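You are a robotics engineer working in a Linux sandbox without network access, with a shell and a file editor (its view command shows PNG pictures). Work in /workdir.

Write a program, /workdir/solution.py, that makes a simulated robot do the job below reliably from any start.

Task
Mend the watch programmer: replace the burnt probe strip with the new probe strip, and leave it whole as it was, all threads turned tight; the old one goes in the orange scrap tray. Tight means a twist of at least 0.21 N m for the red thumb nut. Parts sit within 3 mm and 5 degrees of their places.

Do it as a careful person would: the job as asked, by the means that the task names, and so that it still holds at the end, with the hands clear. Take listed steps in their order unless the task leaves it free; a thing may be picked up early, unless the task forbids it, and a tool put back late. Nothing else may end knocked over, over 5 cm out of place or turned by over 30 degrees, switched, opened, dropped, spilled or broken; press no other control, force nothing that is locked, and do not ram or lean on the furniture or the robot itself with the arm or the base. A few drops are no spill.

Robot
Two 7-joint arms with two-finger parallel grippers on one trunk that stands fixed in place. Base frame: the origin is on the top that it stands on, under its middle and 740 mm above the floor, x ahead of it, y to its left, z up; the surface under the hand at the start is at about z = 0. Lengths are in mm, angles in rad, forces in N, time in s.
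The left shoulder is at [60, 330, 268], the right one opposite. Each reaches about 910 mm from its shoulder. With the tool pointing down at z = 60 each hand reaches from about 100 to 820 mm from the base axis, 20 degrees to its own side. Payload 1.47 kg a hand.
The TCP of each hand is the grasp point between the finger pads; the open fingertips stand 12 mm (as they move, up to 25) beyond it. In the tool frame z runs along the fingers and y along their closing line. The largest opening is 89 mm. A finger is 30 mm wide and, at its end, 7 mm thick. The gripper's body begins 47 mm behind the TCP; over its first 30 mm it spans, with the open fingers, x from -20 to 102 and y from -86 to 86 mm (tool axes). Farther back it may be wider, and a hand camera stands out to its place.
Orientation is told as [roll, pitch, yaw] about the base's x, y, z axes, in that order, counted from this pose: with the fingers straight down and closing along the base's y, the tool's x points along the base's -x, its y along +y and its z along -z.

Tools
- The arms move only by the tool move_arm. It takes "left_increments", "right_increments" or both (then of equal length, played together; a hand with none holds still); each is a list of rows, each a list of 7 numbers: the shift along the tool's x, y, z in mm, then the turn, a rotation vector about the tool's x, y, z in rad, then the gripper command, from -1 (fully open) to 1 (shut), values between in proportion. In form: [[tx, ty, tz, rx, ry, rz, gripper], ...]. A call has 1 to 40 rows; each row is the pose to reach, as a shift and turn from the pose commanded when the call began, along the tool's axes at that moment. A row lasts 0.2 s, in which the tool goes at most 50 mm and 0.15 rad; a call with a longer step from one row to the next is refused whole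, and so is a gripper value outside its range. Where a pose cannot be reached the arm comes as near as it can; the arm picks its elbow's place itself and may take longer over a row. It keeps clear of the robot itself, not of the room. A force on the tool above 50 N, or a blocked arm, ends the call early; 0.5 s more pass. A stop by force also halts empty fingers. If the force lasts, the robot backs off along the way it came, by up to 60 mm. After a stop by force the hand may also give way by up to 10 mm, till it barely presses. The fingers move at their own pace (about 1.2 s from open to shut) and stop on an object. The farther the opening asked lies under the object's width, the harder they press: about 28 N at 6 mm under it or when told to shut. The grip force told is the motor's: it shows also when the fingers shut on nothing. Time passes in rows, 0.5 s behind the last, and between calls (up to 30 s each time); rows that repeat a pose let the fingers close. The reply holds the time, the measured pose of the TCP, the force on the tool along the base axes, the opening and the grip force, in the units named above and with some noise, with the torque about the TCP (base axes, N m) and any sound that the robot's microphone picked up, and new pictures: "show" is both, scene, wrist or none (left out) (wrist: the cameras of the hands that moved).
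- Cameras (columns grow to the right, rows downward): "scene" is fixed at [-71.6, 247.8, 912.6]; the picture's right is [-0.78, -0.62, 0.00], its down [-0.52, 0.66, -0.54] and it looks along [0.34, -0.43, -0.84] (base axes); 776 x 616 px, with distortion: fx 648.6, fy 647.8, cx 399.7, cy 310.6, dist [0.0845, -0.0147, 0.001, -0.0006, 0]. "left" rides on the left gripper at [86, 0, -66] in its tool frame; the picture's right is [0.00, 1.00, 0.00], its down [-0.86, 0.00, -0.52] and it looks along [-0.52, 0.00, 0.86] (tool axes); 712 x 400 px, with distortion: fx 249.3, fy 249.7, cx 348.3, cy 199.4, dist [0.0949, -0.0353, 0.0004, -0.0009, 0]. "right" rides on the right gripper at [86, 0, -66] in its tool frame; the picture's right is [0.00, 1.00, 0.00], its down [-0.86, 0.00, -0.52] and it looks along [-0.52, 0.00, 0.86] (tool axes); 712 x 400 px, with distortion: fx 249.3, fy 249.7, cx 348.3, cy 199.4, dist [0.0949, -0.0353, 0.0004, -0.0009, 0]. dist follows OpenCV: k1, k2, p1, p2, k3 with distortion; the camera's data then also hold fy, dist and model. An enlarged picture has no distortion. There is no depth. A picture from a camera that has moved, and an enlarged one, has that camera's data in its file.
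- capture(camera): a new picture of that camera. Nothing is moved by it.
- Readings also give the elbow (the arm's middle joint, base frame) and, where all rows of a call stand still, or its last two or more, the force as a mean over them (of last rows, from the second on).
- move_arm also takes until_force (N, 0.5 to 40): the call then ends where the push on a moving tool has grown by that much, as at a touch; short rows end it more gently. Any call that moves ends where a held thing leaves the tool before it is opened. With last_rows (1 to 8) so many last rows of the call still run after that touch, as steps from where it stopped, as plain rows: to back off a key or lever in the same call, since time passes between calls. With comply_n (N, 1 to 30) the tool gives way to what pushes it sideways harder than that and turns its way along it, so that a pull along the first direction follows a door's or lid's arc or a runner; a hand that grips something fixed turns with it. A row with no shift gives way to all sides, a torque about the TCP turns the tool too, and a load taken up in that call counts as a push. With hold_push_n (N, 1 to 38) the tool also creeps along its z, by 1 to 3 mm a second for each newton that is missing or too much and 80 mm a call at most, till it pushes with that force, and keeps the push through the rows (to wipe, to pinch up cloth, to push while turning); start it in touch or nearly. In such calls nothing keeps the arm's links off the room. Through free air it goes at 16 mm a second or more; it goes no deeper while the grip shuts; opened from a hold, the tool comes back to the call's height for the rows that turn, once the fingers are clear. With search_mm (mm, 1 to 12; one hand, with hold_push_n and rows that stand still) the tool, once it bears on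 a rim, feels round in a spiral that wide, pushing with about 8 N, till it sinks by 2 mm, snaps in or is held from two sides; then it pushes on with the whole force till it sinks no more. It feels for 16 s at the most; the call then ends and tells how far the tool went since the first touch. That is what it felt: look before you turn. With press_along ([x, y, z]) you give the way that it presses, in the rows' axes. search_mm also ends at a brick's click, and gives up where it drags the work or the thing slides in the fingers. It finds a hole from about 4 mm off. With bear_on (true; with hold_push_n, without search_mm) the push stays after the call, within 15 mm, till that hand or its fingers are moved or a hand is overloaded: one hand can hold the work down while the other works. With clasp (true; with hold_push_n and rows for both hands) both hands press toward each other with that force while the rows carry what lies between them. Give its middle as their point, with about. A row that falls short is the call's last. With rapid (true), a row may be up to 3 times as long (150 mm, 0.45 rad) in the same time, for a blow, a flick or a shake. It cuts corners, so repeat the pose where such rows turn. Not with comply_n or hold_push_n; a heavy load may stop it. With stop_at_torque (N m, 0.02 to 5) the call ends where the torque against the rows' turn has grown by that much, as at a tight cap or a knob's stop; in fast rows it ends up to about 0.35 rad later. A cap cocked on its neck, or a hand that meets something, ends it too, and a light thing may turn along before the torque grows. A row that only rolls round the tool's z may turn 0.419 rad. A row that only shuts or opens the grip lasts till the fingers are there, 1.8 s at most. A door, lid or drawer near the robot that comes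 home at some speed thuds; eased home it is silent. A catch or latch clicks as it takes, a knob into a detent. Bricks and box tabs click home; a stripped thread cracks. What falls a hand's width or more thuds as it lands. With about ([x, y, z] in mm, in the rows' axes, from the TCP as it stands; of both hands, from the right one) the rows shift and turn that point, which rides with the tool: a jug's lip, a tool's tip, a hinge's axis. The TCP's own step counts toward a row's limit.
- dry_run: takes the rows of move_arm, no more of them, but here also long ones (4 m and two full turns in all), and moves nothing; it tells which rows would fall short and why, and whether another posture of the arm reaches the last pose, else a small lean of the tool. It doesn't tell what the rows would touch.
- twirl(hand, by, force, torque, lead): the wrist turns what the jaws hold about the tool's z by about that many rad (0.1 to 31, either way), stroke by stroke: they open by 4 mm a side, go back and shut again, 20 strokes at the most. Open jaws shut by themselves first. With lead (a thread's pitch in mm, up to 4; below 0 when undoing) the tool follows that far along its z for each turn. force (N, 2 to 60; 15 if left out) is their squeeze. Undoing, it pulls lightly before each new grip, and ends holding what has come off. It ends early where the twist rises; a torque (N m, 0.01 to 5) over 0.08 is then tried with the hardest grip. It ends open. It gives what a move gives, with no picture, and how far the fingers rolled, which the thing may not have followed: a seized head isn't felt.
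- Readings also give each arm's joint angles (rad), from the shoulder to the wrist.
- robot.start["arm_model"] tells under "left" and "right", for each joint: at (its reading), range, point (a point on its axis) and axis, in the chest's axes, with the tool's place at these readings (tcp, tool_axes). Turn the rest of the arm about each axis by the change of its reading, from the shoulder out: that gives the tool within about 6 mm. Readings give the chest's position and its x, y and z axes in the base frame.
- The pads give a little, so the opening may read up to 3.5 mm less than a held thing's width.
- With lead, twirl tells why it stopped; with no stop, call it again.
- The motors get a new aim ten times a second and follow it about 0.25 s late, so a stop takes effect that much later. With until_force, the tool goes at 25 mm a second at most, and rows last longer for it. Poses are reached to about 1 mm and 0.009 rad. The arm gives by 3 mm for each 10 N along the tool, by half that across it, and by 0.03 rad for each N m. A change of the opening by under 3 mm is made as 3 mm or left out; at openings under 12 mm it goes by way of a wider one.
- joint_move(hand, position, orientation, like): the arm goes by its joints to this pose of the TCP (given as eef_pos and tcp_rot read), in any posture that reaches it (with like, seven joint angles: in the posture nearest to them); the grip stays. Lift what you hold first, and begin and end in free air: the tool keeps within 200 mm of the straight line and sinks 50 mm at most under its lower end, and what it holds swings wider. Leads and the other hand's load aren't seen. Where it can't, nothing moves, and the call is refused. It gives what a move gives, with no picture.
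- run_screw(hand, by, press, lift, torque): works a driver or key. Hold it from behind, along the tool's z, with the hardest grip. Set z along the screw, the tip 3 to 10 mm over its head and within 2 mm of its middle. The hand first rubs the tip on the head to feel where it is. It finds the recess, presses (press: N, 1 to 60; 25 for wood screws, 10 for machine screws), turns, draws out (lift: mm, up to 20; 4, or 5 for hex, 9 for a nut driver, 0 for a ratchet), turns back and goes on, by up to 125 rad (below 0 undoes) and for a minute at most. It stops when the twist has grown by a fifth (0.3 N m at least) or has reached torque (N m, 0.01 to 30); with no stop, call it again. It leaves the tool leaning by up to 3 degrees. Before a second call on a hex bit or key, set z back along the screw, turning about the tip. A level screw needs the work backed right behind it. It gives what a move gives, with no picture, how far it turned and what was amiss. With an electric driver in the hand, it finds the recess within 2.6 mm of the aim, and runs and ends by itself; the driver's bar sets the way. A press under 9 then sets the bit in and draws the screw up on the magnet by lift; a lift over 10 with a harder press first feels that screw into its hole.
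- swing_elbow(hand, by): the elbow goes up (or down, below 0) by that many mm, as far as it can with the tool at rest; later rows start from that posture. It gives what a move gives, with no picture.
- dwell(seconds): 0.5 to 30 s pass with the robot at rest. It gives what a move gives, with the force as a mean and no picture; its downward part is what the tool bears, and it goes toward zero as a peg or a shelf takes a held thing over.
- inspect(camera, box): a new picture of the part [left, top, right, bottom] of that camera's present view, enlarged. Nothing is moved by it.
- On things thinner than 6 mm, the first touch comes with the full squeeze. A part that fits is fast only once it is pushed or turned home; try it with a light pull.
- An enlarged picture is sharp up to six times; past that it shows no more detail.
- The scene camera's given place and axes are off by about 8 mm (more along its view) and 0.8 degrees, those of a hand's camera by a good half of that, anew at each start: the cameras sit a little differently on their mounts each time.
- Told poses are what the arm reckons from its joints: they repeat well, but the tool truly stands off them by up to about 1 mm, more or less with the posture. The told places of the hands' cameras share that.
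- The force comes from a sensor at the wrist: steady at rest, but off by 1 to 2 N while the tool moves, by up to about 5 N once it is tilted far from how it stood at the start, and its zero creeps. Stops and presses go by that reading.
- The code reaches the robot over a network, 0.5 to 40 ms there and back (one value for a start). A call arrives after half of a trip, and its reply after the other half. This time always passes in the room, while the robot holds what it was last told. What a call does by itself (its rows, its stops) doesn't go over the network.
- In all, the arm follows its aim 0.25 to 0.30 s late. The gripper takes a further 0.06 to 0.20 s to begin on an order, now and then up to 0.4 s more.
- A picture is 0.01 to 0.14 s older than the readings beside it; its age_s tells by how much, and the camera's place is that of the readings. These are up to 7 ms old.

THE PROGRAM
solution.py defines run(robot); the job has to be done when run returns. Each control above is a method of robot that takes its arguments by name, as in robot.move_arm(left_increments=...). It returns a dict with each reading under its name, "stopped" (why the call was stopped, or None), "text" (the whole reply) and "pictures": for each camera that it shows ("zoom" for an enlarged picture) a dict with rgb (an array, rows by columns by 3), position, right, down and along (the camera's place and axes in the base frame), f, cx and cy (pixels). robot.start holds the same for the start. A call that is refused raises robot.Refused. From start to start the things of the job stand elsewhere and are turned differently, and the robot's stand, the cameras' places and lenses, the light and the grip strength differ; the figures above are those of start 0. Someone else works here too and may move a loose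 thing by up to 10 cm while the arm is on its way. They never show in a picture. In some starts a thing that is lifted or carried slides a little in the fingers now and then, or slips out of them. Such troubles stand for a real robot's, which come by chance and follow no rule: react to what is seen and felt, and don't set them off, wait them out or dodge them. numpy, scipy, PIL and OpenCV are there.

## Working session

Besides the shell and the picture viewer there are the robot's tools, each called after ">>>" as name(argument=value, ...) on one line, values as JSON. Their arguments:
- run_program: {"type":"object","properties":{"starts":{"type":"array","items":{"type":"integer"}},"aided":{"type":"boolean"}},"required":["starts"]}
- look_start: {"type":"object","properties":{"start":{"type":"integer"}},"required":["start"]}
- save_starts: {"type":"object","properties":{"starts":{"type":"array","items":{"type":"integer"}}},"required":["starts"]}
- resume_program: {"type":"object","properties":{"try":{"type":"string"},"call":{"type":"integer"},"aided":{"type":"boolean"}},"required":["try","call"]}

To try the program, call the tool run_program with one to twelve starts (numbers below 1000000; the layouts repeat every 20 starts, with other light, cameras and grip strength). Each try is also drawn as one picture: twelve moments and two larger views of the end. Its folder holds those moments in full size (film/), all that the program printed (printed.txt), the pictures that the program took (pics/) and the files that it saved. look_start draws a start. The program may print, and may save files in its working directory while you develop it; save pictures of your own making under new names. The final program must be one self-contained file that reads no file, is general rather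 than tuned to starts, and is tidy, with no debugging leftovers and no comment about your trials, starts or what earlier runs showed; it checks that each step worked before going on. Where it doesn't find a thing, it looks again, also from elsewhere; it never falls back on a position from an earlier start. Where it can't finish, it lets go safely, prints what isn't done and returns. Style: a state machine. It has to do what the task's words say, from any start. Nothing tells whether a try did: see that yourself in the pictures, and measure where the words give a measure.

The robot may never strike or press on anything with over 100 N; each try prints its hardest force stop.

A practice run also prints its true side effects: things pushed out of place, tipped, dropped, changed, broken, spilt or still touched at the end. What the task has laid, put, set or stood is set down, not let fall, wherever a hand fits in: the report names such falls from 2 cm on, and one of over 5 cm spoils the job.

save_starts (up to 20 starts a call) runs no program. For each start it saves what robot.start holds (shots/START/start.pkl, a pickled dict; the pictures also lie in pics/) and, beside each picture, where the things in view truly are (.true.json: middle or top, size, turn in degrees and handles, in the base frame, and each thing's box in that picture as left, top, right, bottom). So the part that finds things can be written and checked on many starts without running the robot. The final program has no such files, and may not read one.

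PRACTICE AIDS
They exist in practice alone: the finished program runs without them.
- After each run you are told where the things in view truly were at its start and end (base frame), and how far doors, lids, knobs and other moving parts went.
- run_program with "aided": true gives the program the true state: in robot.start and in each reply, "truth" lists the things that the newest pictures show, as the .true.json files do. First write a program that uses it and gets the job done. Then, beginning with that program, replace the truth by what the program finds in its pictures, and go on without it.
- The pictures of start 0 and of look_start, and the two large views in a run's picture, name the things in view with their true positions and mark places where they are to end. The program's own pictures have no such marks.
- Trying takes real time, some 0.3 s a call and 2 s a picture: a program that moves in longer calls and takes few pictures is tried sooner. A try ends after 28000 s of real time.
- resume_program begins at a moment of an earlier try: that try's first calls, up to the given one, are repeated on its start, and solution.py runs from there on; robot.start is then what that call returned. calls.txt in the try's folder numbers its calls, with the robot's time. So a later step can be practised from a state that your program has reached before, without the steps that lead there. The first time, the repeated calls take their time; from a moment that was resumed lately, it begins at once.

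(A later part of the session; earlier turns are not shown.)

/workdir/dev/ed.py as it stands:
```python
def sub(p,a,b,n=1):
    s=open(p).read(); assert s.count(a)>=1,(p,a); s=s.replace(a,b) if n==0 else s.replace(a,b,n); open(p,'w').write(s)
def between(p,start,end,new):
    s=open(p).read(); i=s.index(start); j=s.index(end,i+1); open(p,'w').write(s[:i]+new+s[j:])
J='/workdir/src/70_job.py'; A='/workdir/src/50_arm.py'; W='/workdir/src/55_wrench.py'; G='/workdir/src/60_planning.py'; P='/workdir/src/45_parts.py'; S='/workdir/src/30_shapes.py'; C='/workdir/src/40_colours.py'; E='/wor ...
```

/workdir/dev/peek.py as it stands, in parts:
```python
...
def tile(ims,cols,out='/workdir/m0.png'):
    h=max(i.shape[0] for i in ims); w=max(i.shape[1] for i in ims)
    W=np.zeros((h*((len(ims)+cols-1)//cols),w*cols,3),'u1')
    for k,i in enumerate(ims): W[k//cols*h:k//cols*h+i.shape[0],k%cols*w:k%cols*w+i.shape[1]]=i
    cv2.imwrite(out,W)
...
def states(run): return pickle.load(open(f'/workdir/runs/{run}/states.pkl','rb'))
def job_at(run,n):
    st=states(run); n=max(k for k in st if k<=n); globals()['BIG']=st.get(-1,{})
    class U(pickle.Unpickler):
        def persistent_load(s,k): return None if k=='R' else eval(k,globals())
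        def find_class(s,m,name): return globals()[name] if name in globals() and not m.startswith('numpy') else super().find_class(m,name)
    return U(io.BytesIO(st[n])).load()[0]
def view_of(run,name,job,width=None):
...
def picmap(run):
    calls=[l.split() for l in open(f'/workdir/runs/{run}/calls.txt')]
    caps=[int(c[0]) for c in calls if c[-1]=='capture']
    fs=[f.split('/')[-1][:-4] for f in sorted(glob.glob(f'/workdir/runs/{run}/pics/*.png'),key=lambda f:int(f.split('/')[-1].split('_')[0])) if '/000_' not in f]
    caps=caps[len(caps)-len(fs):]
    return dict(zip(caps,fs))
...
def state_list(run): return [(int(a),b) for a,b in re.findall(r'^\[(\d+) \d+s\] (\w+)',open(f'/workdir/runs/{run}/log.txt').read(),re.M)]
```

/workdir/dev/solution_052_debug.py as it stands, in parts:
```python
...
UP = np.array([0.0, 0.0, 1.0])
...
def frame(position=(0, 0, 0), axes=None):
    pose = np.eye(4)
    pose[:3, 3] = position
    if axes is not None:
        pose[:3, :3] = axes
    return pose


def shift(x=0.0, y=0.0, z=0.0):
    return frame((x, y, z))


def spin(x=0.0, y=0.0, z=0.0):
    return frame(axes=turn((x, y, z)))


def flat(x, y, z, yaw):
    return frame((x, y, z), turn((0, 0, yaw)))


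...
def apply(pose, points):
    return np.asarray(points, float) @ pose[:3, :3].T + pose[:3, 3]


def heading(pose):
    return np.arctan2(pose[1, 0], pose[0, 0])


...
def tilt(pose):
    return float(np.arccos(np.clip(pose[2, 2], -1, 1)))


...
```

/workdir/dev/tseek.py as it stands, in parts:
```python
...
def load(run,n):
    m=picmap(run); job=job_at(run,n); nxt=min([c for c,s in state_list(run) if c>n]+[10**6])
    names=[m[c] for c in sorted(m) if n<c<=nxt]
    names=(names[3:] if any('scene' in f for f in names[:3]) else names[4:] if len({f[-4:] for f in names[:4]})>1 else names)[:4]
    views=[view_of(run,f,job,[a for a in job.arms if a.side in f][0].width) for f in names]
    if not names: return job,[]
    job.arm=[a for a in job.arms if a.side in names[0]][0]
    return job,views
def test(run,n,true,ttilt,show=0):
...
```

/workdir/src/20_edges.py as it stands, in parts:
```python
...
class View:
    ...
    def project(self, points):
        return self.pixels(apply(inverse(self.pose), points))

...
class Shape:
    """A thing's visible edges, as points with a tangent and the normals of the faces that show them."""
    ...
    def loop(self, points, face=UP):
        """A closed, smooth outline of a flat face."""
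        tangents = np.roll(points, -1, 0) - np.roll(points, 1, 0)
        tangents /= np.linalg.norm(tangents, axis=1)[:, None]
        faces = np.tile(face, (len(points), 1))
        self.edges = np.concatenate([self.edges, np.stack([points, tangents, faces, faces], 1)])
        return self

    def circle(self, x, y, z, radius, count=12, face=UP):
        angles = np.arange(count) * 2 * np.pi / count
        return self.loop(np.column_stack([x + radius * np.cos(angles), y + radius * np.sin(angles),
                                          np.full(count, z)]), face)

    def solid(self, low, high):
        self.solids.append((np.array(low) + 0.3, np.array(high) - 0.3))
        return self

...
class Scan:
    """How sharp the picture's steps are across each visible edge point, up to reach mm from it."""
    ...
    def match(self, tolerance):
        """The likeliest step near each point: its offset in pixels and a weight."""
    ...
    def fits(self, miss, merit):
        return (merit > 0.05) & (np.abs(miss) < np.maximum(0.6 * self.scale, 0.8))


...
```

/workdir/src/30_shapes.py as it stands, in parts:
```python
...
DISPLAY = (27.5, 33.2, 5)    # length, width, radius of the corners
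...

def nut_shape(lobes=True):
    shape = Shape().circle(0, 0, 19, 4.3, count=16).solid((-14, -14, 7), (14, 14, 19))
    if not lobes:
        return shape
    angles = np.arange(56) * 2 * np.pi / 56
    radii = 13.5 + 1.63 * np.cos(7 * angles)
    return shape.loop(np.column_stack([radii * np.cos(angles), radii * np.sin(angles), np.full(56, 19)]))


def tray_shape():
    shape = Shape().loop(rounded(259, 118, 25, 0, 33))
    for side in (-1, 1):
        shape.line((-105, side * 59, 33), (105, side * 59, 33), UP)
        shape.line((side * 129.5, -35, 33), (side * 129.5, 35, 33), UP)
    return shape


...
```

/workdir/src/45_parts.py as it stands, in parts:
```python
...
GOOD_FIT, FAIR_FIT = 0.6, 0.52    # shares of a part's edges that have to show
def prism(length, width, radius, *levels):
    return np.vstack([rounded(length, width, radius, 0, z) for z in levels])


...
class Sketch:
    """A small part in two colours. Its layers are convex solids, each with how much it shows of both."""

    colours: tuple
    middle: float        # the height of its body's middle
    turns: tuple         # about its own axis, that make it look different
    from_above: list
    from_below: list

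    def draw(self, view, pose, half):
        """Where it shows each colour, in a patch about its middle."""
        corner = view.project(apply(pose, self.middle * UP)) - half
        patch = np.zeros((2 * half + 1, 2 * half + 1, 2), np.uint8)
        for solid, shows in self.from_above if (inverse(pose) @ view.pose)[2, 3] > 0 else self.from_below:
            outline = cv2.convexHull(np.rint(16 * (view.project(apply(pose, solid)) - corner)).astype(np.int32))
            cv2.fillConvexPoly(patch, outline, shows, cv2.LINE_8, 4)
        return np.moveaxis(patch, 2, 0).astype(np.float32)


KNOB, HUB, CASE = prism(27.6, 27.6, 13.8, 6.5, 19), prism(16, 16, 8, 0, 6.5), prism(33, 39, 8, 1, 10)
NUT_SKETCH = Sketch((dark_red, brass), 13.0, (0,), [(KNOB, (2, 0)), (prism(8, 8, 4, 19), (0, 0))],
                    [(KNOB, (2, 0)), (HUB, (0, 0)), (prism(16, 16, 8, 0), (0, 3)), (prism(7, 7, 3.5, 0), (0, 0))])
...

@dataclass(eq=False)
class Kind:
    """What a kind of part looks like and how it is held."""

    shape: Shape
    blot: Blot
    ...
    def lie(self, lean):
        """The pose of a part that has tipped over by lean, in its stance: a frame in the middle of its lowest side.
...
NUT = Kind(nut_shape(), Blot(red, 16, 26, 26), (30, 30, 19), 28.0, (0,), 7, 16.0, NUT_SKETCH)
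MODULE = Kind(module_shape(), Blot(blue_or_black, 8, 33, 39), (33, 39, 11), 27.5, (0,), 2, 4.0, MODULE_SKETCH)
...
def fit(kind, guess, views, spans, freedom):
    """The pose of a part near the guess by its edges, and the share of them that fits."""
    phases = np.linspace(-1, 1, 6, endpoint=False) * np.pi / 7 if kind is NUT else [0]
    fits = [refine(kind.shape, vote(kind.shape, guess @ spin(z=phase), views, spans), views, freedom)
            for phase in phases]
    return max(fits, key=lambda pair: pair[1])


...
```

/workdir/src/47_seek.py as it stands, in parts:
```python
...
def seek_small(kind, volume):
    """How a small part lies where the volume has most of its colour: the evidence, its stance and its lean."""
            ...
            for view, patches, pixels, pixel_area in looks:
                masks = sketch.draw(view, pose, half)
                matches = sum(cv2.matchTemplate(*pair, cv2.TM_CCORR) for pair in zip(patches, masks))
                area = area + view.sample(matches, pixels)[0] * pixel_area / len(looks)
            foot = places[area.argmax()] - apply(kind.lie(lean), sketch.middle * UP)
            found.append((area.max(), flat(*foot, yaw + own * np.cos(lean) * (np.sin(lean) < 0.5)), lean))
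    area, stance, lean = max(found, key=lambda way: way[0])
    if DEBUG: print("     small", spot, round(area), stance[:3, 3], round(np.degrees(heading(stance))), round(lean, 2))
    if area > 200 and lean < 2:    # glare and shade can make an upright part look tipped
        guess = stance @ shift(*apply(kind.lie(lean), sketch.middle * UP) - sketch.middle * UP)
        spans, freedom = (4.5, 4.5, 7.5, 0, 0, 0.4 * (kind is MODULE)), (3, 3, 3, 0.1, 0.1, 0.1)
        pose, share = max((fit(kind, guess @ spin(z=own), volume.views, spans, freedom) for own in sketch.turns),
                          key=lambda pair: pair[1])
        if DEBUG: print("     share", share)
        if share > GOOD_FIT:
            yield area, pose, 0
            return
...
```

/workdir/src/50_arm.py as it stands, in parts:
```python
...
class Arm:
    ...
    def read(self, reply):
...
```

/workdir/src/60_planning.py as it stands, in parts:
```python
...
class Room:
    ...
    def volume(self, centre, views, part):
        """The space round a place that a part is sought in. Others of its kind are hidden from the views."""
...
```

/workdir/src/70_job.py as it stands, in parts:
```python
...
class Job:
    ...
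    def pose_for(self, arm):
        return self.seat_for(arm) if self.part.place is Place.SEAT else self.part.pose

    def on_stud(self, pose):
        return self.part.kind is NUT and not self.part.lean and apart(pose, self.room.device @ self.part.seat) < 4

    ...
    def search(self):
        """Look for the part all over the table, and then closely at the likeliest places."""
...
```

```bash
cd /workdir && cat > dev/tnut.py <<'E'
"""Shares of the nut in SIGHT / GRASP / VERIFY views, old shape against new."""
exec(open('/workdir/dev/peek.py').read())
import os, multiprocessing as mp
def old_shape():
    shape = Shape().circle(0, 0, 19, 4.3, count=16).solid((-14, -14, 7), (14, 14, 19))
    a = np.arange(56) * 2 * np.pi / 56; r = 13.5 + 1.63 * np.cos(7 * a)
    return shape.loop(np.column_stack([r * np.cos(a), r * np.sin(a), np.full(56, 19)]))
NEW=NUT.shape; OLD=old_shape()
def one(run):
    m=picmap(run); sl=state_list(run); out=[]
    for (c,s),(c2,_) in zip(sl,sl[1:]):
        if s not in ('SIGHT','GRASP','VERIFY','UNSCREW'): continue
        job=job_at(run,c)
        if job.part.kind is not NUT: continue
        caps=[k for k in m if c<k<=c2] if s!='UNSCREW' else [max(k for k in m if k<=c)]
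        if not caps: continue
        v=view_of(run,m[caps[0]],job,52 if s!='UNSCREW' else 28)
        g=job.pose_for(job.arm) if s=='SIGHT' else job.part.pose
        st=job.on_stud(g)
        spans,fr=((1.5,1.5,0,0,0,0),(.7,.7,0,0,0,.1)) if st else ((12,7.5,0,0,0,0),(3,3,0,0,0,.1))
        r=[]
        for sh in (OLD,NEW):
            NUT.shape=sh; p,share=fit(NUT,g,[v],spans,fr); r.append((share,p))
        neg=fit(NUT,g@shift(6,0) if st else g@shift(24,0),[v],spans,fr)[1]
        out.append((run,c,s,st,r[0][0],r[1][0],neg,*(r[1][1]-r[0][1])[:2,3],job.part.lean))
    return out
if __name__=='__main__':
    runs=[os.path.basename(d) for a in sys.argv[1:] for d in sorted(glob.glob('/workdir/runs/'+a))]
    cv2.setNumThreads(1)
    with mp.Pool(2) as p: res=[x for r in p.map(one,runs,1) for x in r]
    for s in ('SIGHT','GRASP','VERIFY','UNSCREW'):
        for st in (True,False):
            a=np.array([r[4:9] for r in res if r[2]==s and r[3]==st],float)
            if len(a): print(s,st,len(a),'old',np.percentile(a[:,0],[0,5,50]),'new',np.percentile(a[:,1],[0,5,50]),'neg',np.percentile(a[:,2],[50,95,100]),'d',np.percentile(np.hypot(a[:,3],a[:,4]),[50,95]))
    for r in sorted(res,key=lambda r:r[5])[:22]: print(r[:4],np.array(r[4:]))
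E
python3 - <<'E'
exec(open('/workdir/dev/ed.py').read())
between(S,'def nut_shape','def tray_shape','''def nut_shape(lobes=True):
    """The knob's sides can have the very shade of its top, so the rim between them may not show."""
    shape = Shape().circle(0, 0, 19, 4.3, count=16)
    if not lobes:
        return shape.solid((-14, -14, 7), (14, 14, 19))
    angles = np.arange(56) * 2 * np.pi / 56
    outward = np.column_stack([np.cos(angles), np.sin(angles), np.zeros(56)])
    ring = outward * (13.5 + 1.63 * np.cos(7 * angles))[:, None]
    return shape.loop(ring + 19 * UP).loop(ring + 6.5 * UP, outward).solid((-8, -8, 0), (8, 8, 19))


''')
sub(E,"faces = np.tile(face, (len(points), 1))","faces = np.broadcast_to(face, points.shape)")
E
time python3 dev/tnut.py '053_start12[0-6]' '052_start11[56]'
```

```text
SIGHT True 57 old [0.57 0.6  0.86] new [0.61 0.64 0.86] neg [0.37 0.5  0.75] d [0.07 0.26]
SIGHT False 33 old [0.   0.15 0.92] new [0.   0.13 0.92] neg [0.29 0.43 0.52] d [0.1  5.43]
GRASP True 48 old [0.8  0.82 0.93] new [0.81 0.83 0.93] neg [0.4  0.57 0.85] d [0.07 0.19]
GRASP False 17 old [0.86 0.88 0.96] new [0.9  0.91 0.97] neg [0.24 0.44 0.48] d [0.07 0.14]
VERIFY True 47 old [0.62 0.71 0.89] new [0.69 0.73 0.89] neg [0.4 0.8 0.9] d [0.06 0.18]
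VERIFY False 15 old [0.81 0.87 0.97] new [0.84 0.87 0.95] neg [0.4  0.49 0.55] d [0.05 0.1 ]
UNSCREW True 18 old [0.91 0.95 1.  ] new [0.89 0.93 0.97] neg [0.47 0.6  0.86] d [0.07 0.16]
('052_start116', 366, 'SIGHT', False) [0.   0.   0.01 0.   0.   0.  ]
('053_start122', 406, 'SIGHT', False) [ 0.15  0.12  0.06 -6.9   5.25  0.  ]
('052_start115', 378, 'SIGHT', False) [ 0.14  0.15  0.22  8.76 18.11  0.  ]
('053_start125', 387, 'SIGHT', False) [ 0.43  0.4   0.23 -0.68  2.2   0.  ]
('053_start125', 411, 'SIGHT', False) [ 0.45  0.41  0.41  0.01 -0.64  0.  ]
('053_start125', 435, 'SIGHT', False) [ 0.4   0.42  0.39 -2.97  1.38  0.  ]
('053_start125', 457, 'SIGHT', False) [ 0.38  0.42  0.24 -0.13 -0.11  0.  ]
('053_start125', 399, 'SIGHT', False) [ 0.43  0.44  0.32 -0.01 -0.17  0.  ]
('053_start125', 447, 'SIGHT', False) [ 0.42  0.46  0.4  -1.22  0.78  0.  ]
('053_start125', 467, 'SIGHT', False) [ 0.47  0.47  0.41 -0.15  0.75  0.  ]
('053_start125', 423, 'SIGHT', False) [ 0.48  0.5   0.3   0.17 -0.29  0.  ]
('052_start115', 393, 'SIGHT', False) [ 0.54  0.53  0.41  0.02 -0.12  0.  ]
('053_start122', 571, 'SIGHT', True) [ 0.59  0.61  0.26 -0.09 -0.02  0.  ]
('053_start122', 581, 'SIGHT', True) [ 0.6   0.62  0.29  0.12 -0.18  0.  ]
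('053_start122', 559, 'SIGHT', True) [ 0.62  0.63  0.24 -0.09 -0.07  0.  ]
('053_start122', 509, 'SIGHT', True) [ 0.59  0.64  0.23 -0.06 -0.03  0.  ]
('053_start122', 547, 'SIGHT', True) [ 0.57  0.64  0.25 -0.13 -0.01  0.  ]
('053_start122', 535, 'SIGHT', True) [ 0.6   0.66  0.26 -0.13 -0.03  0.  ]
('053_start122', 522, 'SIGHT', True) [ 0.6   0.67  0.23 -0.06 -0.03  0.  ]
('052_start115', 494, 'SIGHT', True) [ 0.69  0.68  0.42 -0.87  0.38  0.  ]
('053_start123', 470, 'VERIFY', True) [ 0.62  0.69  0.69 -0.09 -0.02  0.  ]
('053_start122', 477, 'SIGHT', True) [ 0.64  0.71  0.38 -0.03  0.08  0.  ]
real	0m37.497s
user	1m7.341s
sys	0m0.485s
```

```bash
cd /workdir && cat > /tmp/p1.py <<'E'
exec(open('/workdir/dev/peek.py').read())
ims=[]
for run,c in (('053_start122',511),('053_start122',573),('053_start123',472),('052_start115',496),('052_start115',395),('053_start122',479)):
    m=picmap(run); c=min(k for k in m if k>=c); job=job_at(run,c-1); v=view_of(run,m[c],job,52)
    g=job.pose_for(job.arm); st=job.on_stud(g)
    spans,fr=((1.5,1.5,0,0,0,0),(.7,.7,0,0,0,.1)) if st else ((12,7.5,0,0,0,0),(3,3,0,0,0,.1))
    pose,sh=fit(NUT,g,[v],spans,fr); print(run,c,sh)
    u=v.project(apply(pose,(0,0,13))).astype(int)
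    im=np.clip(v.rgb*1.6,0,255).astype('u1')[...,::-1]
    im=cv2.getRectSubPix(im,(81,81),tuple(map(float,u))); im=cv2.resize(im,None,fx=5,fy=5,interpolation=cv2.INTER_CUBIC)
    s=Scan(v,NUT.shape,pose,1.2); ok=s.fits(*s.match(0.4))
    for p,o in zip(s.origin,ok): cv2.circle(im,tuple(np.rint(((p-u+40+.5)*5-.5)*16).astype(int)),24,(0,255,0) if o else (255,255,0),-1,cv2.LINE_AA,4)
    ims.append(im)
tile(ims,3)
E
python3 /tmp/p1.py
```

```text
053_start122 511 0.6428571428571428
053_start122 573 0.6051587301587301
053_start123 473 0.8276515151515151
052_start115 496 0.6829192546583851
052_start115 395 0.5320056899004267
053_start122 482 0.7061317677756034
```

View /workdir/m0.png

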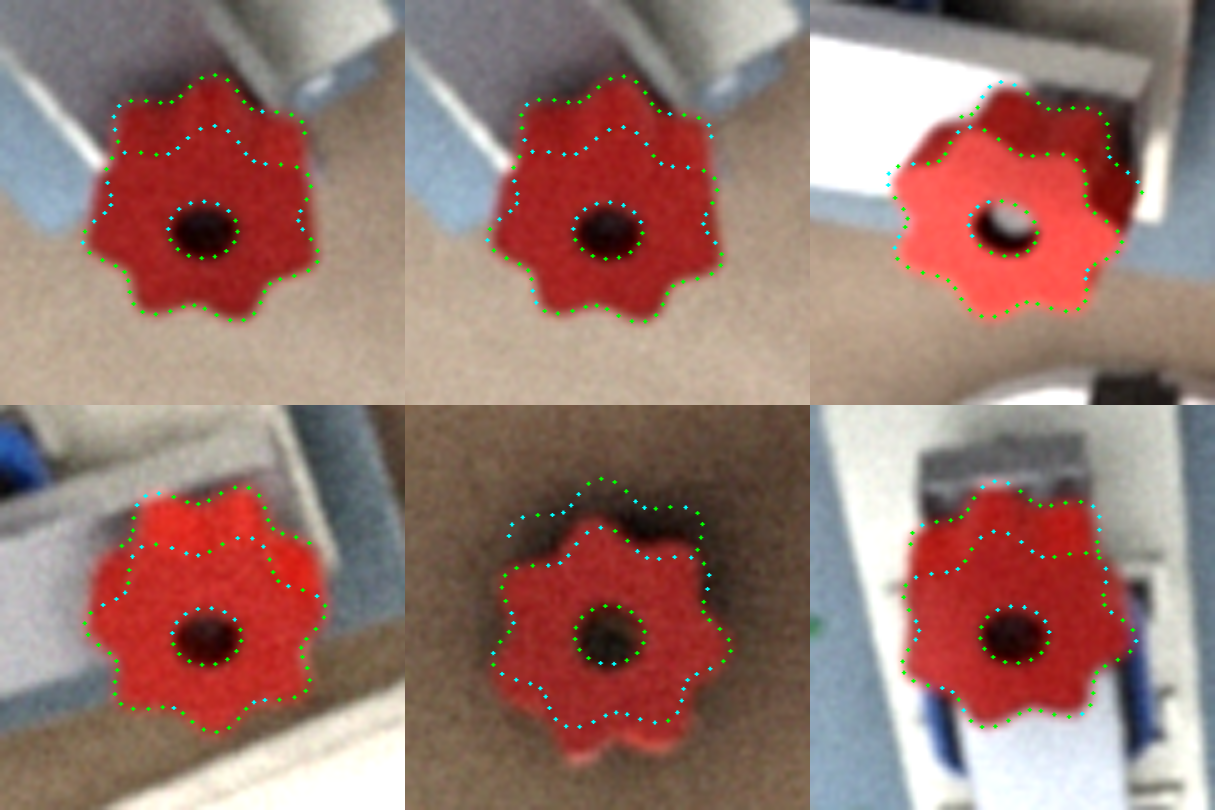

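```bash
cd /workdir && python3 - <<'E'
exec(open('/workdir/dev/ed.py').read())
between(S,'def nut_shape','def tray_shape','''def nut_shape(lobes=True):
    """The knob's side can have the very shade of its top, so of its upper rim only the far half counts."""
    shape = Shape().circle(0, 0, 19, 4.1, count=16)
    if not lobes:
        return shape.solid((-14, -14, 7), (14, 14, 19))
    angles = np.arange(56) * 2 * np.pi / 56
    outward = np.column_stack([np.cos(angles), np.sin(angles), np.zeros(56)])
    ring = outward * (13.5 + 1.63 * np.cos(7 * angles))[:, None]
    shape.loop(ring + 19 * UP, 0.3 * UP - outward).loop(ring + 6.5 * UP, outward - 0.1 * UP)
    return shape.solid((-8, -8, 0), (8, 8, 19))


''')
E
time python3 dev/tnut.py '053_start12[0-6]' '052_start11[56]'
```

```text
SIGHT True 57 old [0.57 0.6  0.86] new [0.74 0.8  0.92] neg [0.38 0.48 0.92] d [0.09 0.31]
SIGHT False 33 old [0.   0.15 0.92] new [0.   0.16 0.96] neg [0.34 0.49 0.5 ] d [0.1  5.85]
GRASP True 48 old [0.8  0.82 0.93] new [0.86 0.9  0.97] neg [0.4  0.62 0.91] d [0.09 0.24]
GRASP False 17 old [0.86 0.88 0.96] new [0.92 0.92 0.98] neg [0.32 0.42 0.43] d [0.08 0.15]
VERIFY True 47 old [0.62 0.71 0.89] new [0.82 0.85 0.94] neg [0.43 0.89 0.95] d [0.1  0.19]
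VERIFY False 15 old [0.81 0.87 0.97] new [0.91 0.91 0.97] neg [0.32 0.45 0.46] d [0.07 0.16]
UNSCREW True 18 old [0.91 0.95 1.  ] new [0.84 0.91 0.98] neg [0.45 0.62 0.9 ] d [0.1  0.21]
('052_start116', 366, 'SIGHT', False) [0.   0.   0.02 0.   0.   0.  ]
('053_start122', 406, 'SIGHT', False) [ 0.15  0.15  0.08 -6.8   5.28  0.  ]
('052_start115', 378, 'SIGHT', False) [ 0.14  0.16  0.31 -3.19  2.63  0.  ]
('053_start125', 387, 'SIGHT', False) [ 0.43  0.41  0.36 -0.7   1.98  0.  ]
('053_start125', 411, 'SIGHT', False) [ 0.45  0.41  0.47 -1.02 -0.71  0.  ]
('053_start125', 457, 'SIGHT', False) [0.38 0.42 0.34 1.53 0.51 0.  ]
('053_start125', 435, 'SIGHT', False) [ 0.4   0.42  0.36 -4.46  4.62  0.  ]
('053_start125', 467, 'SIGHT', False) [ 0.47  0.44  0.4   0.21 -0.08  0.  ]
('053_start125', 399, 'SIGHT', False) [ 0.43  0.44  0.5   0.19 -0.19  0.  ]
('053_start125', 423, 'SIGHT', False) [ 0.48  0.45  0.4  -3.67  4.05  0.  ]
('052_start115', 393, 'SIGHT', False) [ 0.54  0.55  0.4  -0.99 -0.3   0.  ]
('053_start125', 447, 'SIGHT', False) [ 0.42  0.56  0.5  -0.76 -0.66  0.  ]
('053_start122', 477, 'SIGHT', True) [ 0.64  0.74  0.49 -0.14 -0.03  0.  ]
('053_start122', 571, 'SIGHT', True) [ 0.59  0.77  0.25 -0.07 -0.09  0.  ]
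('053_start123', 86, 'SIGHT', True) [ 0.81  0.79  0.43 -0.05 -0.03  0.  ]
('053_start122', 509, 'SIGHT', True) [ 0.59  0.8   0.22  0.02 -0.12  0.  ]
('053_start122', 559, 'SIGHT', True) [ 0.62  0.8   0.2  -0.02 -0.11  0.  ]
('053_start122', 493, 'SIGHT', True) [0.66 0.8  0.44 0.15 0.06 0.  ]
('053_start122', 535, 'SIGHT', True) [ 0.6   0.8   0.24 -0.05 -0.2   0.  ]
('053_start122', 547, 'SIGHT', True) [ 0.57  0.81  0.24 -0.02 -0.15  0.  ]
('053_start122', 581, 'SIGHT', True) [ 0.6   0.81  0.25 -0.02 -0.17  0.  ]
('052_start115', 494, 'SIGHT', True) [ 0.69  0.82  0.28 -0.77  0.39  0.  ]
real	0m36.818s
user	1m6.490s
sys	0m0.541s
```

```bash
cd /workdir && cat > dev/tsmall.py <<'E'
"""seek_small on all FIND states for nuts."""
exec(open('/workdir/dev/tseek.py').read().split("def test(")[0])
import multiprocessing as mp
def nutcases(pattern):
    for d in sorted(glob.glob(f'/workdir/runs/{pattern}')):
        run=os.path.basename(d)
        if not os.path.exists(d+'/log.txt') or not os.path.exists(d+'/states.pkl'): continue
        log=open(d+'/log.txt').read(); seen=set()
        for mt in re.finditer(r'^\[(\d+) \d+s\] FIND.*?\n(.*?)(?=^\[\d+ \d+s\]|\Z)',log,re.M|re.S):
            n=int(mt.group(1))
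            try: job=job_at(run,n)
            except Exception as e: continue
            if job.part.kind is not NUT: continue
            t=re.search(r"SUMMARY exam .*\((\[.*?\], \d+)\)",mt.group(2))
            yield run,n,t and t.group(1)
def one(c):
    run,n,t=c
    job,views=load(run,n)
    if len(views)<2: return ''
    if not hasattr(job.room,'walls'): job.room.walls=[]
    part=job.part
    out=io.StringIO()
    with contextlib.redirect_stdout(out):
        ways=list(seek_small(NUT,job.room.volume(part.pose,views,part)))
    return f"{run} {n} true {t} | "+' '.join(out.getvalue().split())+' => '+' '.join(f"{w[0]:.0f} {apply(w[1]@NUT.lie(w[2]),(0,0,9.5)).round()} hd {np.degrees(heading(w[1])):.0f} lean {w[2]:.2f} tilt {tilt(w[1]):.2f}" for w in ways)
DEBUG=True
if __name__=='__main__':
    cs=[c for a in sys.argv[1:] for c in nutcases(a)]
    cv2.setNumThreads(1)
    with mp.Pool(2) as p:
        for l in p.imap(one,cs): print(l,flush=True)
E
time python3 dev/tsmall.py '053_start125' '052_start11[56]' '03[358]_*' 2>&1 | cut -c1-230
```

```text
053_start125 129 true None | small [ 246.03 -499.01 8. ] 1349 [ 247.53 -497.51 0.43] 111 0.39 share 0.3712616822429906 => 1349 [ 248. -498.   10.] hd 111 lean 0.00 tilt 0.00
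053_start125 391 true None | small [ 245.53 -498.51 8. ] 1314 [ 247.03 -498.51 0.43] 166 0.39 share 0.4251529051987768 => 1314 [ 247. -499.   10.] hd 166 lean 0.00 tilt 0.00
053_start125 403 true None | small [ 247.53 -498.51 8. ] 1387 [ 247.53 -498.51 1.93] 83 0.39 share 0.4212653288740245 => 1387 [ 248. -499.   11.] hd 83 lean 0.00 tilt 0.00
053_start125 415 true None | small [ 247.03 -498.01 8. ] 1389 [ 247.03 -498.01 2.69] 103 0.2 share 0.4111977030352748 => 1389 [ 247. -498.   12.] hd 103 lean 0.00 tilt 0.00
053_start125 427 true None | small [ 247.03 -498.01 8. ] 1324 [ 247.03 -498.01 1.75] -40 0.59 share 0.3941703692354834 => 1324 [ 246. -497.   14.] hd -40 lean 0.59 tilt 0.00
053_start125 439 true None | small [ 245.03 -498.01 4. ] 1351 [ 246.53 -498.01 -1.31] 103 0.2 share 0.433300395256917 => 1351 [ 247. -498.    8.] hd 103 lean 0.00 tilt 0.00
053_start125 451 true None | small [ 246.53 -498.01 8. ] 1399 [ 248.03 -498.01 1.93] 111 0.39 share 0.4173018292682927 => 1399 [ 248. -498.   11.] hd 111 lean 0.00 tilt 0.00
053_start125 461 true None | small [ 244.53 -498.01 4. ] 1385 [ 246.03 -498.01 -1.31] 103 0.2 share 0.4371823828345568 => 1385 [ 246. -498.    8.] hd 103 lean 0.00 tilt 0.00
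052_start115 385 true None | small [ 126.09 -550.67 12. ] 1420 [ 126.09 -552.17 2.19] 51 0.2 share 0.45089285714285715 => 1420 [ 126. -552.   12.] hd 51 lean 0.00 tilt 0.00
052_start115 397 true None | small [ 125.59 -552.17 12. ] 1266 [ 125.59 -552.17 2.75] 20 0.59 share 0.4537202380952381 => 1266 [ 124. -553.   15.] hd 20 lean 0.59 tilt 0.00
052_start115 421 true None | small [ 156. -584. 12.] 1383 [ 154.5 -584. 0.69] 103 0.2 share 0.7371649250340755 => 1383 [ 155. -584.   13.] hd 114 lean 0.00 tilt 0.01
052_start116 373 true None | small [ 125. -478.64 12. ] 1460 [ 125. -480.14 0.69] -51 0.2 share 0.73618930330753 => 1460 [ 125. -480.   12.] hd -54 lean 0.00 tilt 0.01
052_start116 404 true None | small [ 188. -614. 12.] 1246 [ 186.5 -615.5 2.75] 140 0.59 share 0.45231481481481484 => 1246 [ 188. -617.   15.] hd 140 lean 0.59 tilt 0.00
052_start116 429 true None | small [ 176. -596. 8.] 1352 [ 177.5 -597.5 2.5] 0 0.0 share 0.6842827473668596 => 1352 [ 177. -597.   12.] hd -11 lean 0.00 tilt 0.03
035_start0 82 true [171.0, 91.0, 14.0], 90 | small [167.24 88.75 16. ] 902 [168.74 87.25 0.5 ] -131 1.57 share 0.4696924231057764 => 902 [171.  90.  14.] hd -131 lean 1.57 tilt 0.00
035_start0 106 true [300.0, 422.0, 14.0], 90 | small [304. 422. 12.] 979 [305.5 422. 1. ] 11 1.57 share 0.4772273425499232 => 979 [302. 421.  15.] hd 11 lean 1.57 tilt 0.00
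035_start0 130 true [366.0, 457.0, 10.0], 0 | small [366. 456. 4.] 1353 [366. 456. 0.] 0 0.0 share 0.8043313645312737 => 1353 [366. 456.   9.] hd 0 lean 0.00 tilt 0.01
035_start2 130 true [322.0, 312.0, 10.0], 0 | small [462.89 145.05 4. ] 1093 [456.89 146.55 1. ] 0 3.14 => 1093 [457. 147.  10.] hd 0 lean 3.14 tilt 0.00
035_start2 161 true [411.0, 364.0, 10.0], 0 | small [410. 364. 4.] 1353 [411.5 364. -1.5] 0 0.0 share 0.9170911775562938 => 1353 [412. 363.   9.] hd -12 lean 0.00 tilt 0.02
035_start3 123 true [278.0, -452.0, 14.0], 180 | small [ 275.68 -451.09 4. ] 601 [ 277.18 -449.59 7. ] 0 3.14 => 601 [ 277. -450.   16.] hd 0 lean 3.14 tilt 0.00
035_start3 147 true [454.0, -647.0, 14.0], 90 | small [ 454. -650. 16.] 837 [ 455.5 -650. 0.5] -65 1.57 share 0.5102251929657038 => 837 [ 454. -647.   14.] hd -65 lean 1.57 tilt 0.00
035_start3 171 true [447.0, -647.0, 10.0], 0 | small [ 448. -646. 4.] 1191 [ 448. -646. -1.31] 0 0.2 share 0.6470407142307397 => 1191 [ 446. -646.   10.] hd 21 lean 0.00 tilt 0.04
035_start3 525 true [209.0, 23.0, 22.0], 0 | small [180.48 -28.29 4. ] 1036 [177.48 -32.79 -0.12] 51 2.95 => 1036 [177. -33.  12.] hd 51 lean 2.95 tilt 0.00
035_start3 549 true [210.0, 89.0, 14.0], 90 | small [212. 90. 16.] 925 [212. 90. 0.5] 65 1.57 share 0.4788028974456729 => 925 [211.  87.  14.] hd 65 lean 1.57 tilt 0.00
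035_start3 579 true [201.0, 86.0, 10.0], 0 | small [200. 84. 4.] 1339 [201.5 84. -1.31] 51 0.2 share 0.6897414512093412 => 1339 [201.  83.  10.] hd 63 lean 0.00 tilt 0.03
035_start5 130 true [383.0, 146.0, 10.0], 0 | small [381.65 145.8 12. ] 1323 [381.65 145.8 0.69] 154 0.2 share 0.9354651162790697 => 1323 [381. 145.  12.] hd 175 lean 0.00 tilt 0.01
035_start6 84 true [196.0, 158.0, 12.0], 42 | small [193.08 157.17 8. ] 1222 [193.08 155.67 -1.25] -140 0.59 share 0.40846359130766297 => 1222 [195. 157.  11.] hd -140 lean 0.59 tilt 0.00
035_start6 108 true [194.0, 170.0, 10.0], 0 | small [194. 170. 8.] 1344 [194. 168.5 -0.31] -51 0.2 share 0.8761286234753682 => 1344 [194. 169.  10.] hd -56 lean 0.00 tilt 0.01
035_start7 80 true [273.0, 159.0, 10.0], 180 | small [271.01 157.03 4. ] 1120 [274.01 158.53 1. ] 0 3.14 => 1120 [274. 159.  10.] hd 0 lean 3.14 tilt 0.00
035_start7 104 true [417.0, 310.0, 14.0], 90 | small [420. 308. 12.] 888 [420. 306.5 -0.5] -44 1.57 share 0.44329518779342725 => 888 [417. 309.  13.] hd -44 lean 1.57 tilt 0.00
035_start7 128 true [415.0, 313.0, 10.0], 0 | small [416. 314. 4.] 1358 [416. 314. 0.] 0 0.0 share 0.9049095607235143 => 1358 [416. 314.  10.] hd 3 lean 0.00 tilt 0.00
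035_start7 536 true [203.0, -456.0, 14.0], 90 | small [ 200.13 -451.25 16. ] 876 [ 198.63 -452.75 0.5 ] 153 1.57 share 0.4410377358490566 => 876 [ 202. -454.   14.] hd 153 lean 1.57 tilt 0.00
035_start7 558 true [192.0, -552.0, 14.0], 90 | small [ 192. -556. 16.] 950 [ 195. -556. 2.] -65 1.57 share 0.5273255813953488 => 950 [ 194. -553.   16.] hd -65 lean 1.57 tilt 0.00
035_start7 611 true [130.0, -567.0, 10.0], 0 | small [ 130. -564. 8.] 1364 [ 130. -565.5 -0.31] 103 0.2 share 0.7855738993710691 => 1364 [ 131. -566.   10.] hd 111 lean 0.00 tilt 0.03
035_start9 131 true [230.0, -182.0, 49.0], 90 | small [ 230.23 -183.62 56. ] 762 [ 230.23 -183.62 36.6 ] -11 1.77 share 0.4367011564211808 => 762 [ 227. -183.   52.] hd -11 lean 1.77 tilt 0.00
035_start9 141 true [230.0, -182.0, 49.0], 90 | small [ 230.23 -183.62 56. ] 739 [ 230.23 -183.62 38.1 ] -11 1.77 share 0.48868008286475295 => 739 [ 227. -183.   54.] hd -11 lean 1.77 tilt 0.00
035_start9 152 true [230.0, -182.0, 49.0], 90 | small [ 230.23 -183.62 56. ] 774 [ 231.73 -183.62 39. ] -11 1.57 share 0.45397567126539085 => 774 [ 228. -183.   53.] hd -11 lean 1.57 tilt 0.00
035_start9 163 true [230.0, -182.0, 49.0], 90 | small [ 230.23 -183.62 56. ] 836 [ 231.73 -183.62 39. ] -11 1.57 share 0.4765103217972071 => 836 [ 228. -183.   53.] hd -11 lean 1.57 tilt 0.00
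035_start9 174 true [230.0, -182.0, 49.0], 90 | small [ 230.23 -183.62 56. ] 827 [ 231.73 -183.62 39. ] -11 1.57 share 0.45867486338797814 => 827 [ 228. -183.   53.] hd -11 lean 1.57 tilt 0.00
035_start9 185 true [230.0, -182.0, 49.0], 90 | small [ 230.23 -183.62 56. ] 860 [ 231.73 -183.62 38.1 ] -11 1.77 share 0.44850543478260874 => 860 [ 228. -183.   54.] hd -11 lean 1.77 tilt 0.00
035_start9 194 true [230.0, -182.0, 49.0], 90 | small [ 230.23 -183.62 56. ] 840 [ 231.73 -183.62 38.1 ] -11 1.77 share 0.508862733976177 => 840 [ 228. -183.   54.] hd -11 lean 1.77 tilt 0.00
038_start31 83 true None | small [123.09 94. 16. ] 969 [123.09 94. -1. ] -153 1.57 share 0.5222035323801514 => 969 [126.  96.  13.] hd -153 lean 1.57 tilt 0.00
038_start31 107 true None | small [160. 118. 16.] 926 [161.5 118. -1. ] -87 1.57 share 0.44733542319749214 => 926 [161. 121.  13.] hd -87 lean 1.57 tilt 0.00
real	1m50.802s
user	3m18.539s
sys	0m7.147s
```

```bash
cd /workdir && python3 - <<'E'
exec(open('/workdir/dev/ed.py').read())
K='/workdir/src/47_seek.py'
s=open(K).read()
i=s.index('    if area > 200 and lean < 2:')
s=s[:i]+'''    if area > 200 and lean < 2:    # slight leans show better in the edges than in the colours
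        centre = shift(*apply(stance @ kind.lie(lean), sketch.middle * UP))
        spans, freedom = (4.5, 4.5, 6, 0.1, 0.1, 0.4 * (kind is MODULE)), (3, 3, 3, 0.1, 0.1, 0.1)
        pose, share = max((fit(kind, centre @ rest @ shift(z=-sketch.middle), volume.views, spans, freedom)
                           for rest in sketch.rests), key=lambda pair: pair[1])
        if DEBUG: print("     share", round(share, 2), round(tilt(pose), 2))
        if share > GOOD_FIT:
            lean = tilt(pose) * (tilt(pose) > 0.4)
            toward = flat(*apply(pose, sketch.middle * UP), np.arctan2(pose[1, 2], pose[0, 2]))
            yield area, toward @ shift(*-apply(kind.lie(lean), sketch.middle * UP)) if lean else pose, lean
            return
    if area > 500:
        yield area, stance, lean * (lean > 0.5)
'''
open(K,'w').write(s)
sub(P,'''    from_above: list
    from_below: list
''','''    rests: list          # how it is turned when it comes to rest with its top in sight
    from_above: list
    from_below: list
''')
between(P,'NUT_SKETCH = ','\n\n\n@dataclass(eq=False)\nclass Kind','''ON_HUB_AND_RIM = [spin(z=yaw) @ spin(y=0.73) for yaw in np.arange(10) * np.pi / 5]
EIGHTHS = np.arange(4) * np.pi / 4
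NUT_SKETCH = Sketch((dark_red, brass), 13.0, (0,), [frame(), *ON_HUB_AND_RIM],
                    [(KNOB, (2, 0)), (prism(8, 8, 4, 19), (0, 0))],
                    [(KNOB, (2, 0)), (HUB, (0, 0)), (prism(16, 16, 8, 0), (0, 3)), (prism(7, 7, 3.5, 0), (0, 0))])
MODULE_SKETCH = Sketch((blue_or_black, black), 5.5, EIGHTHS, [spin(z=yaw) for yaw in EIGHTHS],
                       [(CASE, (1, 0)), (prism(*DISPLAY, 11), (1, 1))], [(CASE, (1, 0))])''')
E
time python3 dev/tsmall.py '053_start125' '052_start11[56]' '035_start[0367]' 2>&1 | sed 's/small \[[^]]*\]//' | cut -c1-200
```

```text
053_start125 129 true None |  1349 [ 247.53 -497.51 0.43] 111 0.39 share 0.59 0.7 => 1349 [ 248. -498.   10.] hd 111 lean 0.00 tilt 0.00
053_start125 391 true None |  1314 [ 247.03 -498.51 0.43] 166 0.39 share 0.63 0.75 => 1314 [ 244. -497.   14.] hd -28 lean 0.75 tilt 0.00
053_start125 403 true None |  1387 [ 247.53 -498.51 1.93] 83 0.39 share 0.68 0.77 => 1387 [ 246. -496.   15.] hd -40 lean 0.77 tilt 0.00
053_start125 415 true None |  1389 [ 247.03 -498.01 2.69] 103 0.2 share 0.73 0.73 => 1389 [ 245. -497.   14.] hd -28 lean 0.73 tilt 0.00
053_start125 427 true None |  1324 [ 247.03 -498.01 1.75] -40 0.59 share 0.67 0.74 => 1324 [ 245. -496.   14.] hd -28 lean 0.74 tilt 0.00
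053_start125 439 true None |  1351 [ 246.53 -498.01 -1.31] 103 0.2 share 0.75 0.74 => 1351 [ 245. -497.   14.] hd -27 lean 0.74 tilt 0.00
053_start125 451 true None |  1399 [ 248.03 -498.01 1.93] 111 0.39 share 0.73 0.72 => 1399 [ 245. -497.   14.] hd -27 lean 0.72 tilt 0.00
053_start125 461 true None |  1385 [ 246.03 -498.01 -1.31] 103 0.2 share 0.7 0.8 => 1385 [ 245. -496.   15.] hd -34 lean 0.80 tilt 0.00
052_start115 385 true None |  1420 [ 126.09 -552.17 2.19] 51 0.2 share 0.82 0.74 => 1420 [ 123. -552.   14.] hd 10 lean 0.74 tilt 0.00
052_start115 397 true None |  1266 [ 125.59 -552.17 2.75] 20 0.59 share 0.75 0.76 => 1266 [ 123. -552.   15.] hd 8 lean 0.76 tilt 0.00
052_start115 421 true None |  1383 [ 154.5 -584. 0.69] 103 0.2 share 0.75 0.02 => 1383 [ 155. -584.   13.] hd 11 lean 0.00 tilt 0.02
052_start116 373 true None |  1460 [ 125. -480.14 0.69] -51 0.2 share 0.65 0.06 => 1460 [ 125. -480.   12.] hd -1 lean 0.00 tilt 0.06
052_start116 404 true None |  1246 [ 186.5 -615.5 2.75] 140 0.59 share 0.7 0.72 => 1246 [ 189. -617.   15.] hd 143 lean 0.72 tilt 0.00
052_start116 429 true None |  1352 [ 177.5 -597.5 2.5] 0 0.0 share 0.72 0.05 => 1352 [ 177. -597.   12.] hd -6 lean 0.00 tilt 0.05
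035_start0 82 true [171.0, 91.0, 14.0], 90 |  902 [168.74 87.25 0.5 ] -131 1.57 share 0.5 0.81 => 902 [171.  90.  14.] hd -131 lean 1.57 tilt 0.00
035_start0 106 true [300.0, 422.0, 14.0], 90 |  979 [305.5 422. 1. ] 11 1.57 share 0.52 0.81 => 979 [302. 421.  15.] hd 11 lean 1.57 tilt 0.00
035_start0 130 true [366.0, 457.0, 10.0], 0 |  1353 [366. 456. 0.] 0 0.0 share 0.8 0.01 => 1353 [366. 456.   9.] hd 0 lean 0.00 tilt 0.01
035_start3 123 true [278.0, -452.0, 14.0], 180 |  601 [ 277.18 -449.59 7. ] 0 3.14 => 601 [ 277. -450.   16.] hd 0 lean 3.14 tilt 0.00
035_start3 147 true [454.0, -647.0, 14.0], 90 |  837 [ 455.5 -650. 0.5] -65 1.57 share 0.55 0.63 => 837 [ 454. -647.   14.] hd -65 lean 1.57 tilt 0.00
035_start3 171 true [447.0, -647.0, 10.0], 0 |  1191 [ 448. -646. -1.31] 0 0.2 share 0.61 0.08 => 1191 [ 446. -646.   10.] hd -26 lean 0.00 tilt 0.08
035_start3 525 true [209.0, 23.0, 22.0], 0 |  1036 [177.48 -32.79 -0.12] 51 2.95 => 1036 [177. -33.  12.] hd 51 lean 2.95 tilt 0.00
035_start3 549 true [210.0, 89.0, 14.0], 90 |  925 [212. 90. 0.5] 65 1.57 share 0.54 0.63 => 925 [211.  87.  14.] hd 65 lean 1.57 tilt 0.00
035_start3 579 true [201.0, 86.0, 10.0], 0 |  1339 [201.5 84. -1.31] 51 0.2 share 0.71 0.01 => 1339 [200.  84.   9.] hd 11 lean 0.00 tilt 0.01
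035_start6 84 true [196.0, 158.0, 12.0], 42 |  1222 [193.08 155.67 -1.25] -140 0.59 share 0.8 0.72 => 1222 [196. 158.  13.] hd -137 lean 0.72 tilt 0.00
035_start6 108 true [194.0, 170.0, 10.0], 0 |  1344 [194. 168.5 -0.31] -51 0.2 share 0.87 0.01 => 1344 [194. 169.  10.] hd -5 lean 0.00 tilt 0.01
035_start7 80 true [273.0, 159.0, 10.0], 180 |  1120 [274.01 158.53 1. ] 0 3.14 => 1120 [274. 159.  10.] hd 0 lean 3.14 tilt 0.00
035_start7 104 true [417.0, 310.0, 14.0], 90 |  888 [420. 306.5 -0.5] -44 1.57 share 0.54 0.56 => 888 [417. 309.  13.] hd -44 lean 1.57 tilt 0.00
035_start7 128 true [415.0, 313.0, 10.0], 0 |  1358 [416. 314. 0.] 0 0.0 share 0.9 0.0 => 1358 [416. 314.  10.] hd 3 lean 0.00 tilt 0.00
035_start7 536 true [203.0, -456.0, 14.0], 90 |  876 [ 198.63 -452.75 0.5 ] 153 1.57 share 0.51 0.75 => 876 [ 202. -454.   14.] hd 153 lean 1.57 tilt 0.00
035_start7 558 true [192.0, -552.0, 14.0], 90 |  950 [ 195. -556. 2.] -65 1.57 share 0.51 0.61 => 950 [ 194. -553.   16.] hd -65 lean 1.57 tilt 0.00
035_start7 611 true [130.0, -567.0, 10.0], 0 |  1364 [ 130. -565.5 -0.31] 103 0.2 share 0.77 0.02 => 1364 [ 131. -566.   10.] hd 5 lean 0.00 tilt 0.02
real	1m58.933s
user	3m45.341s
sys	0m5.986s
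```

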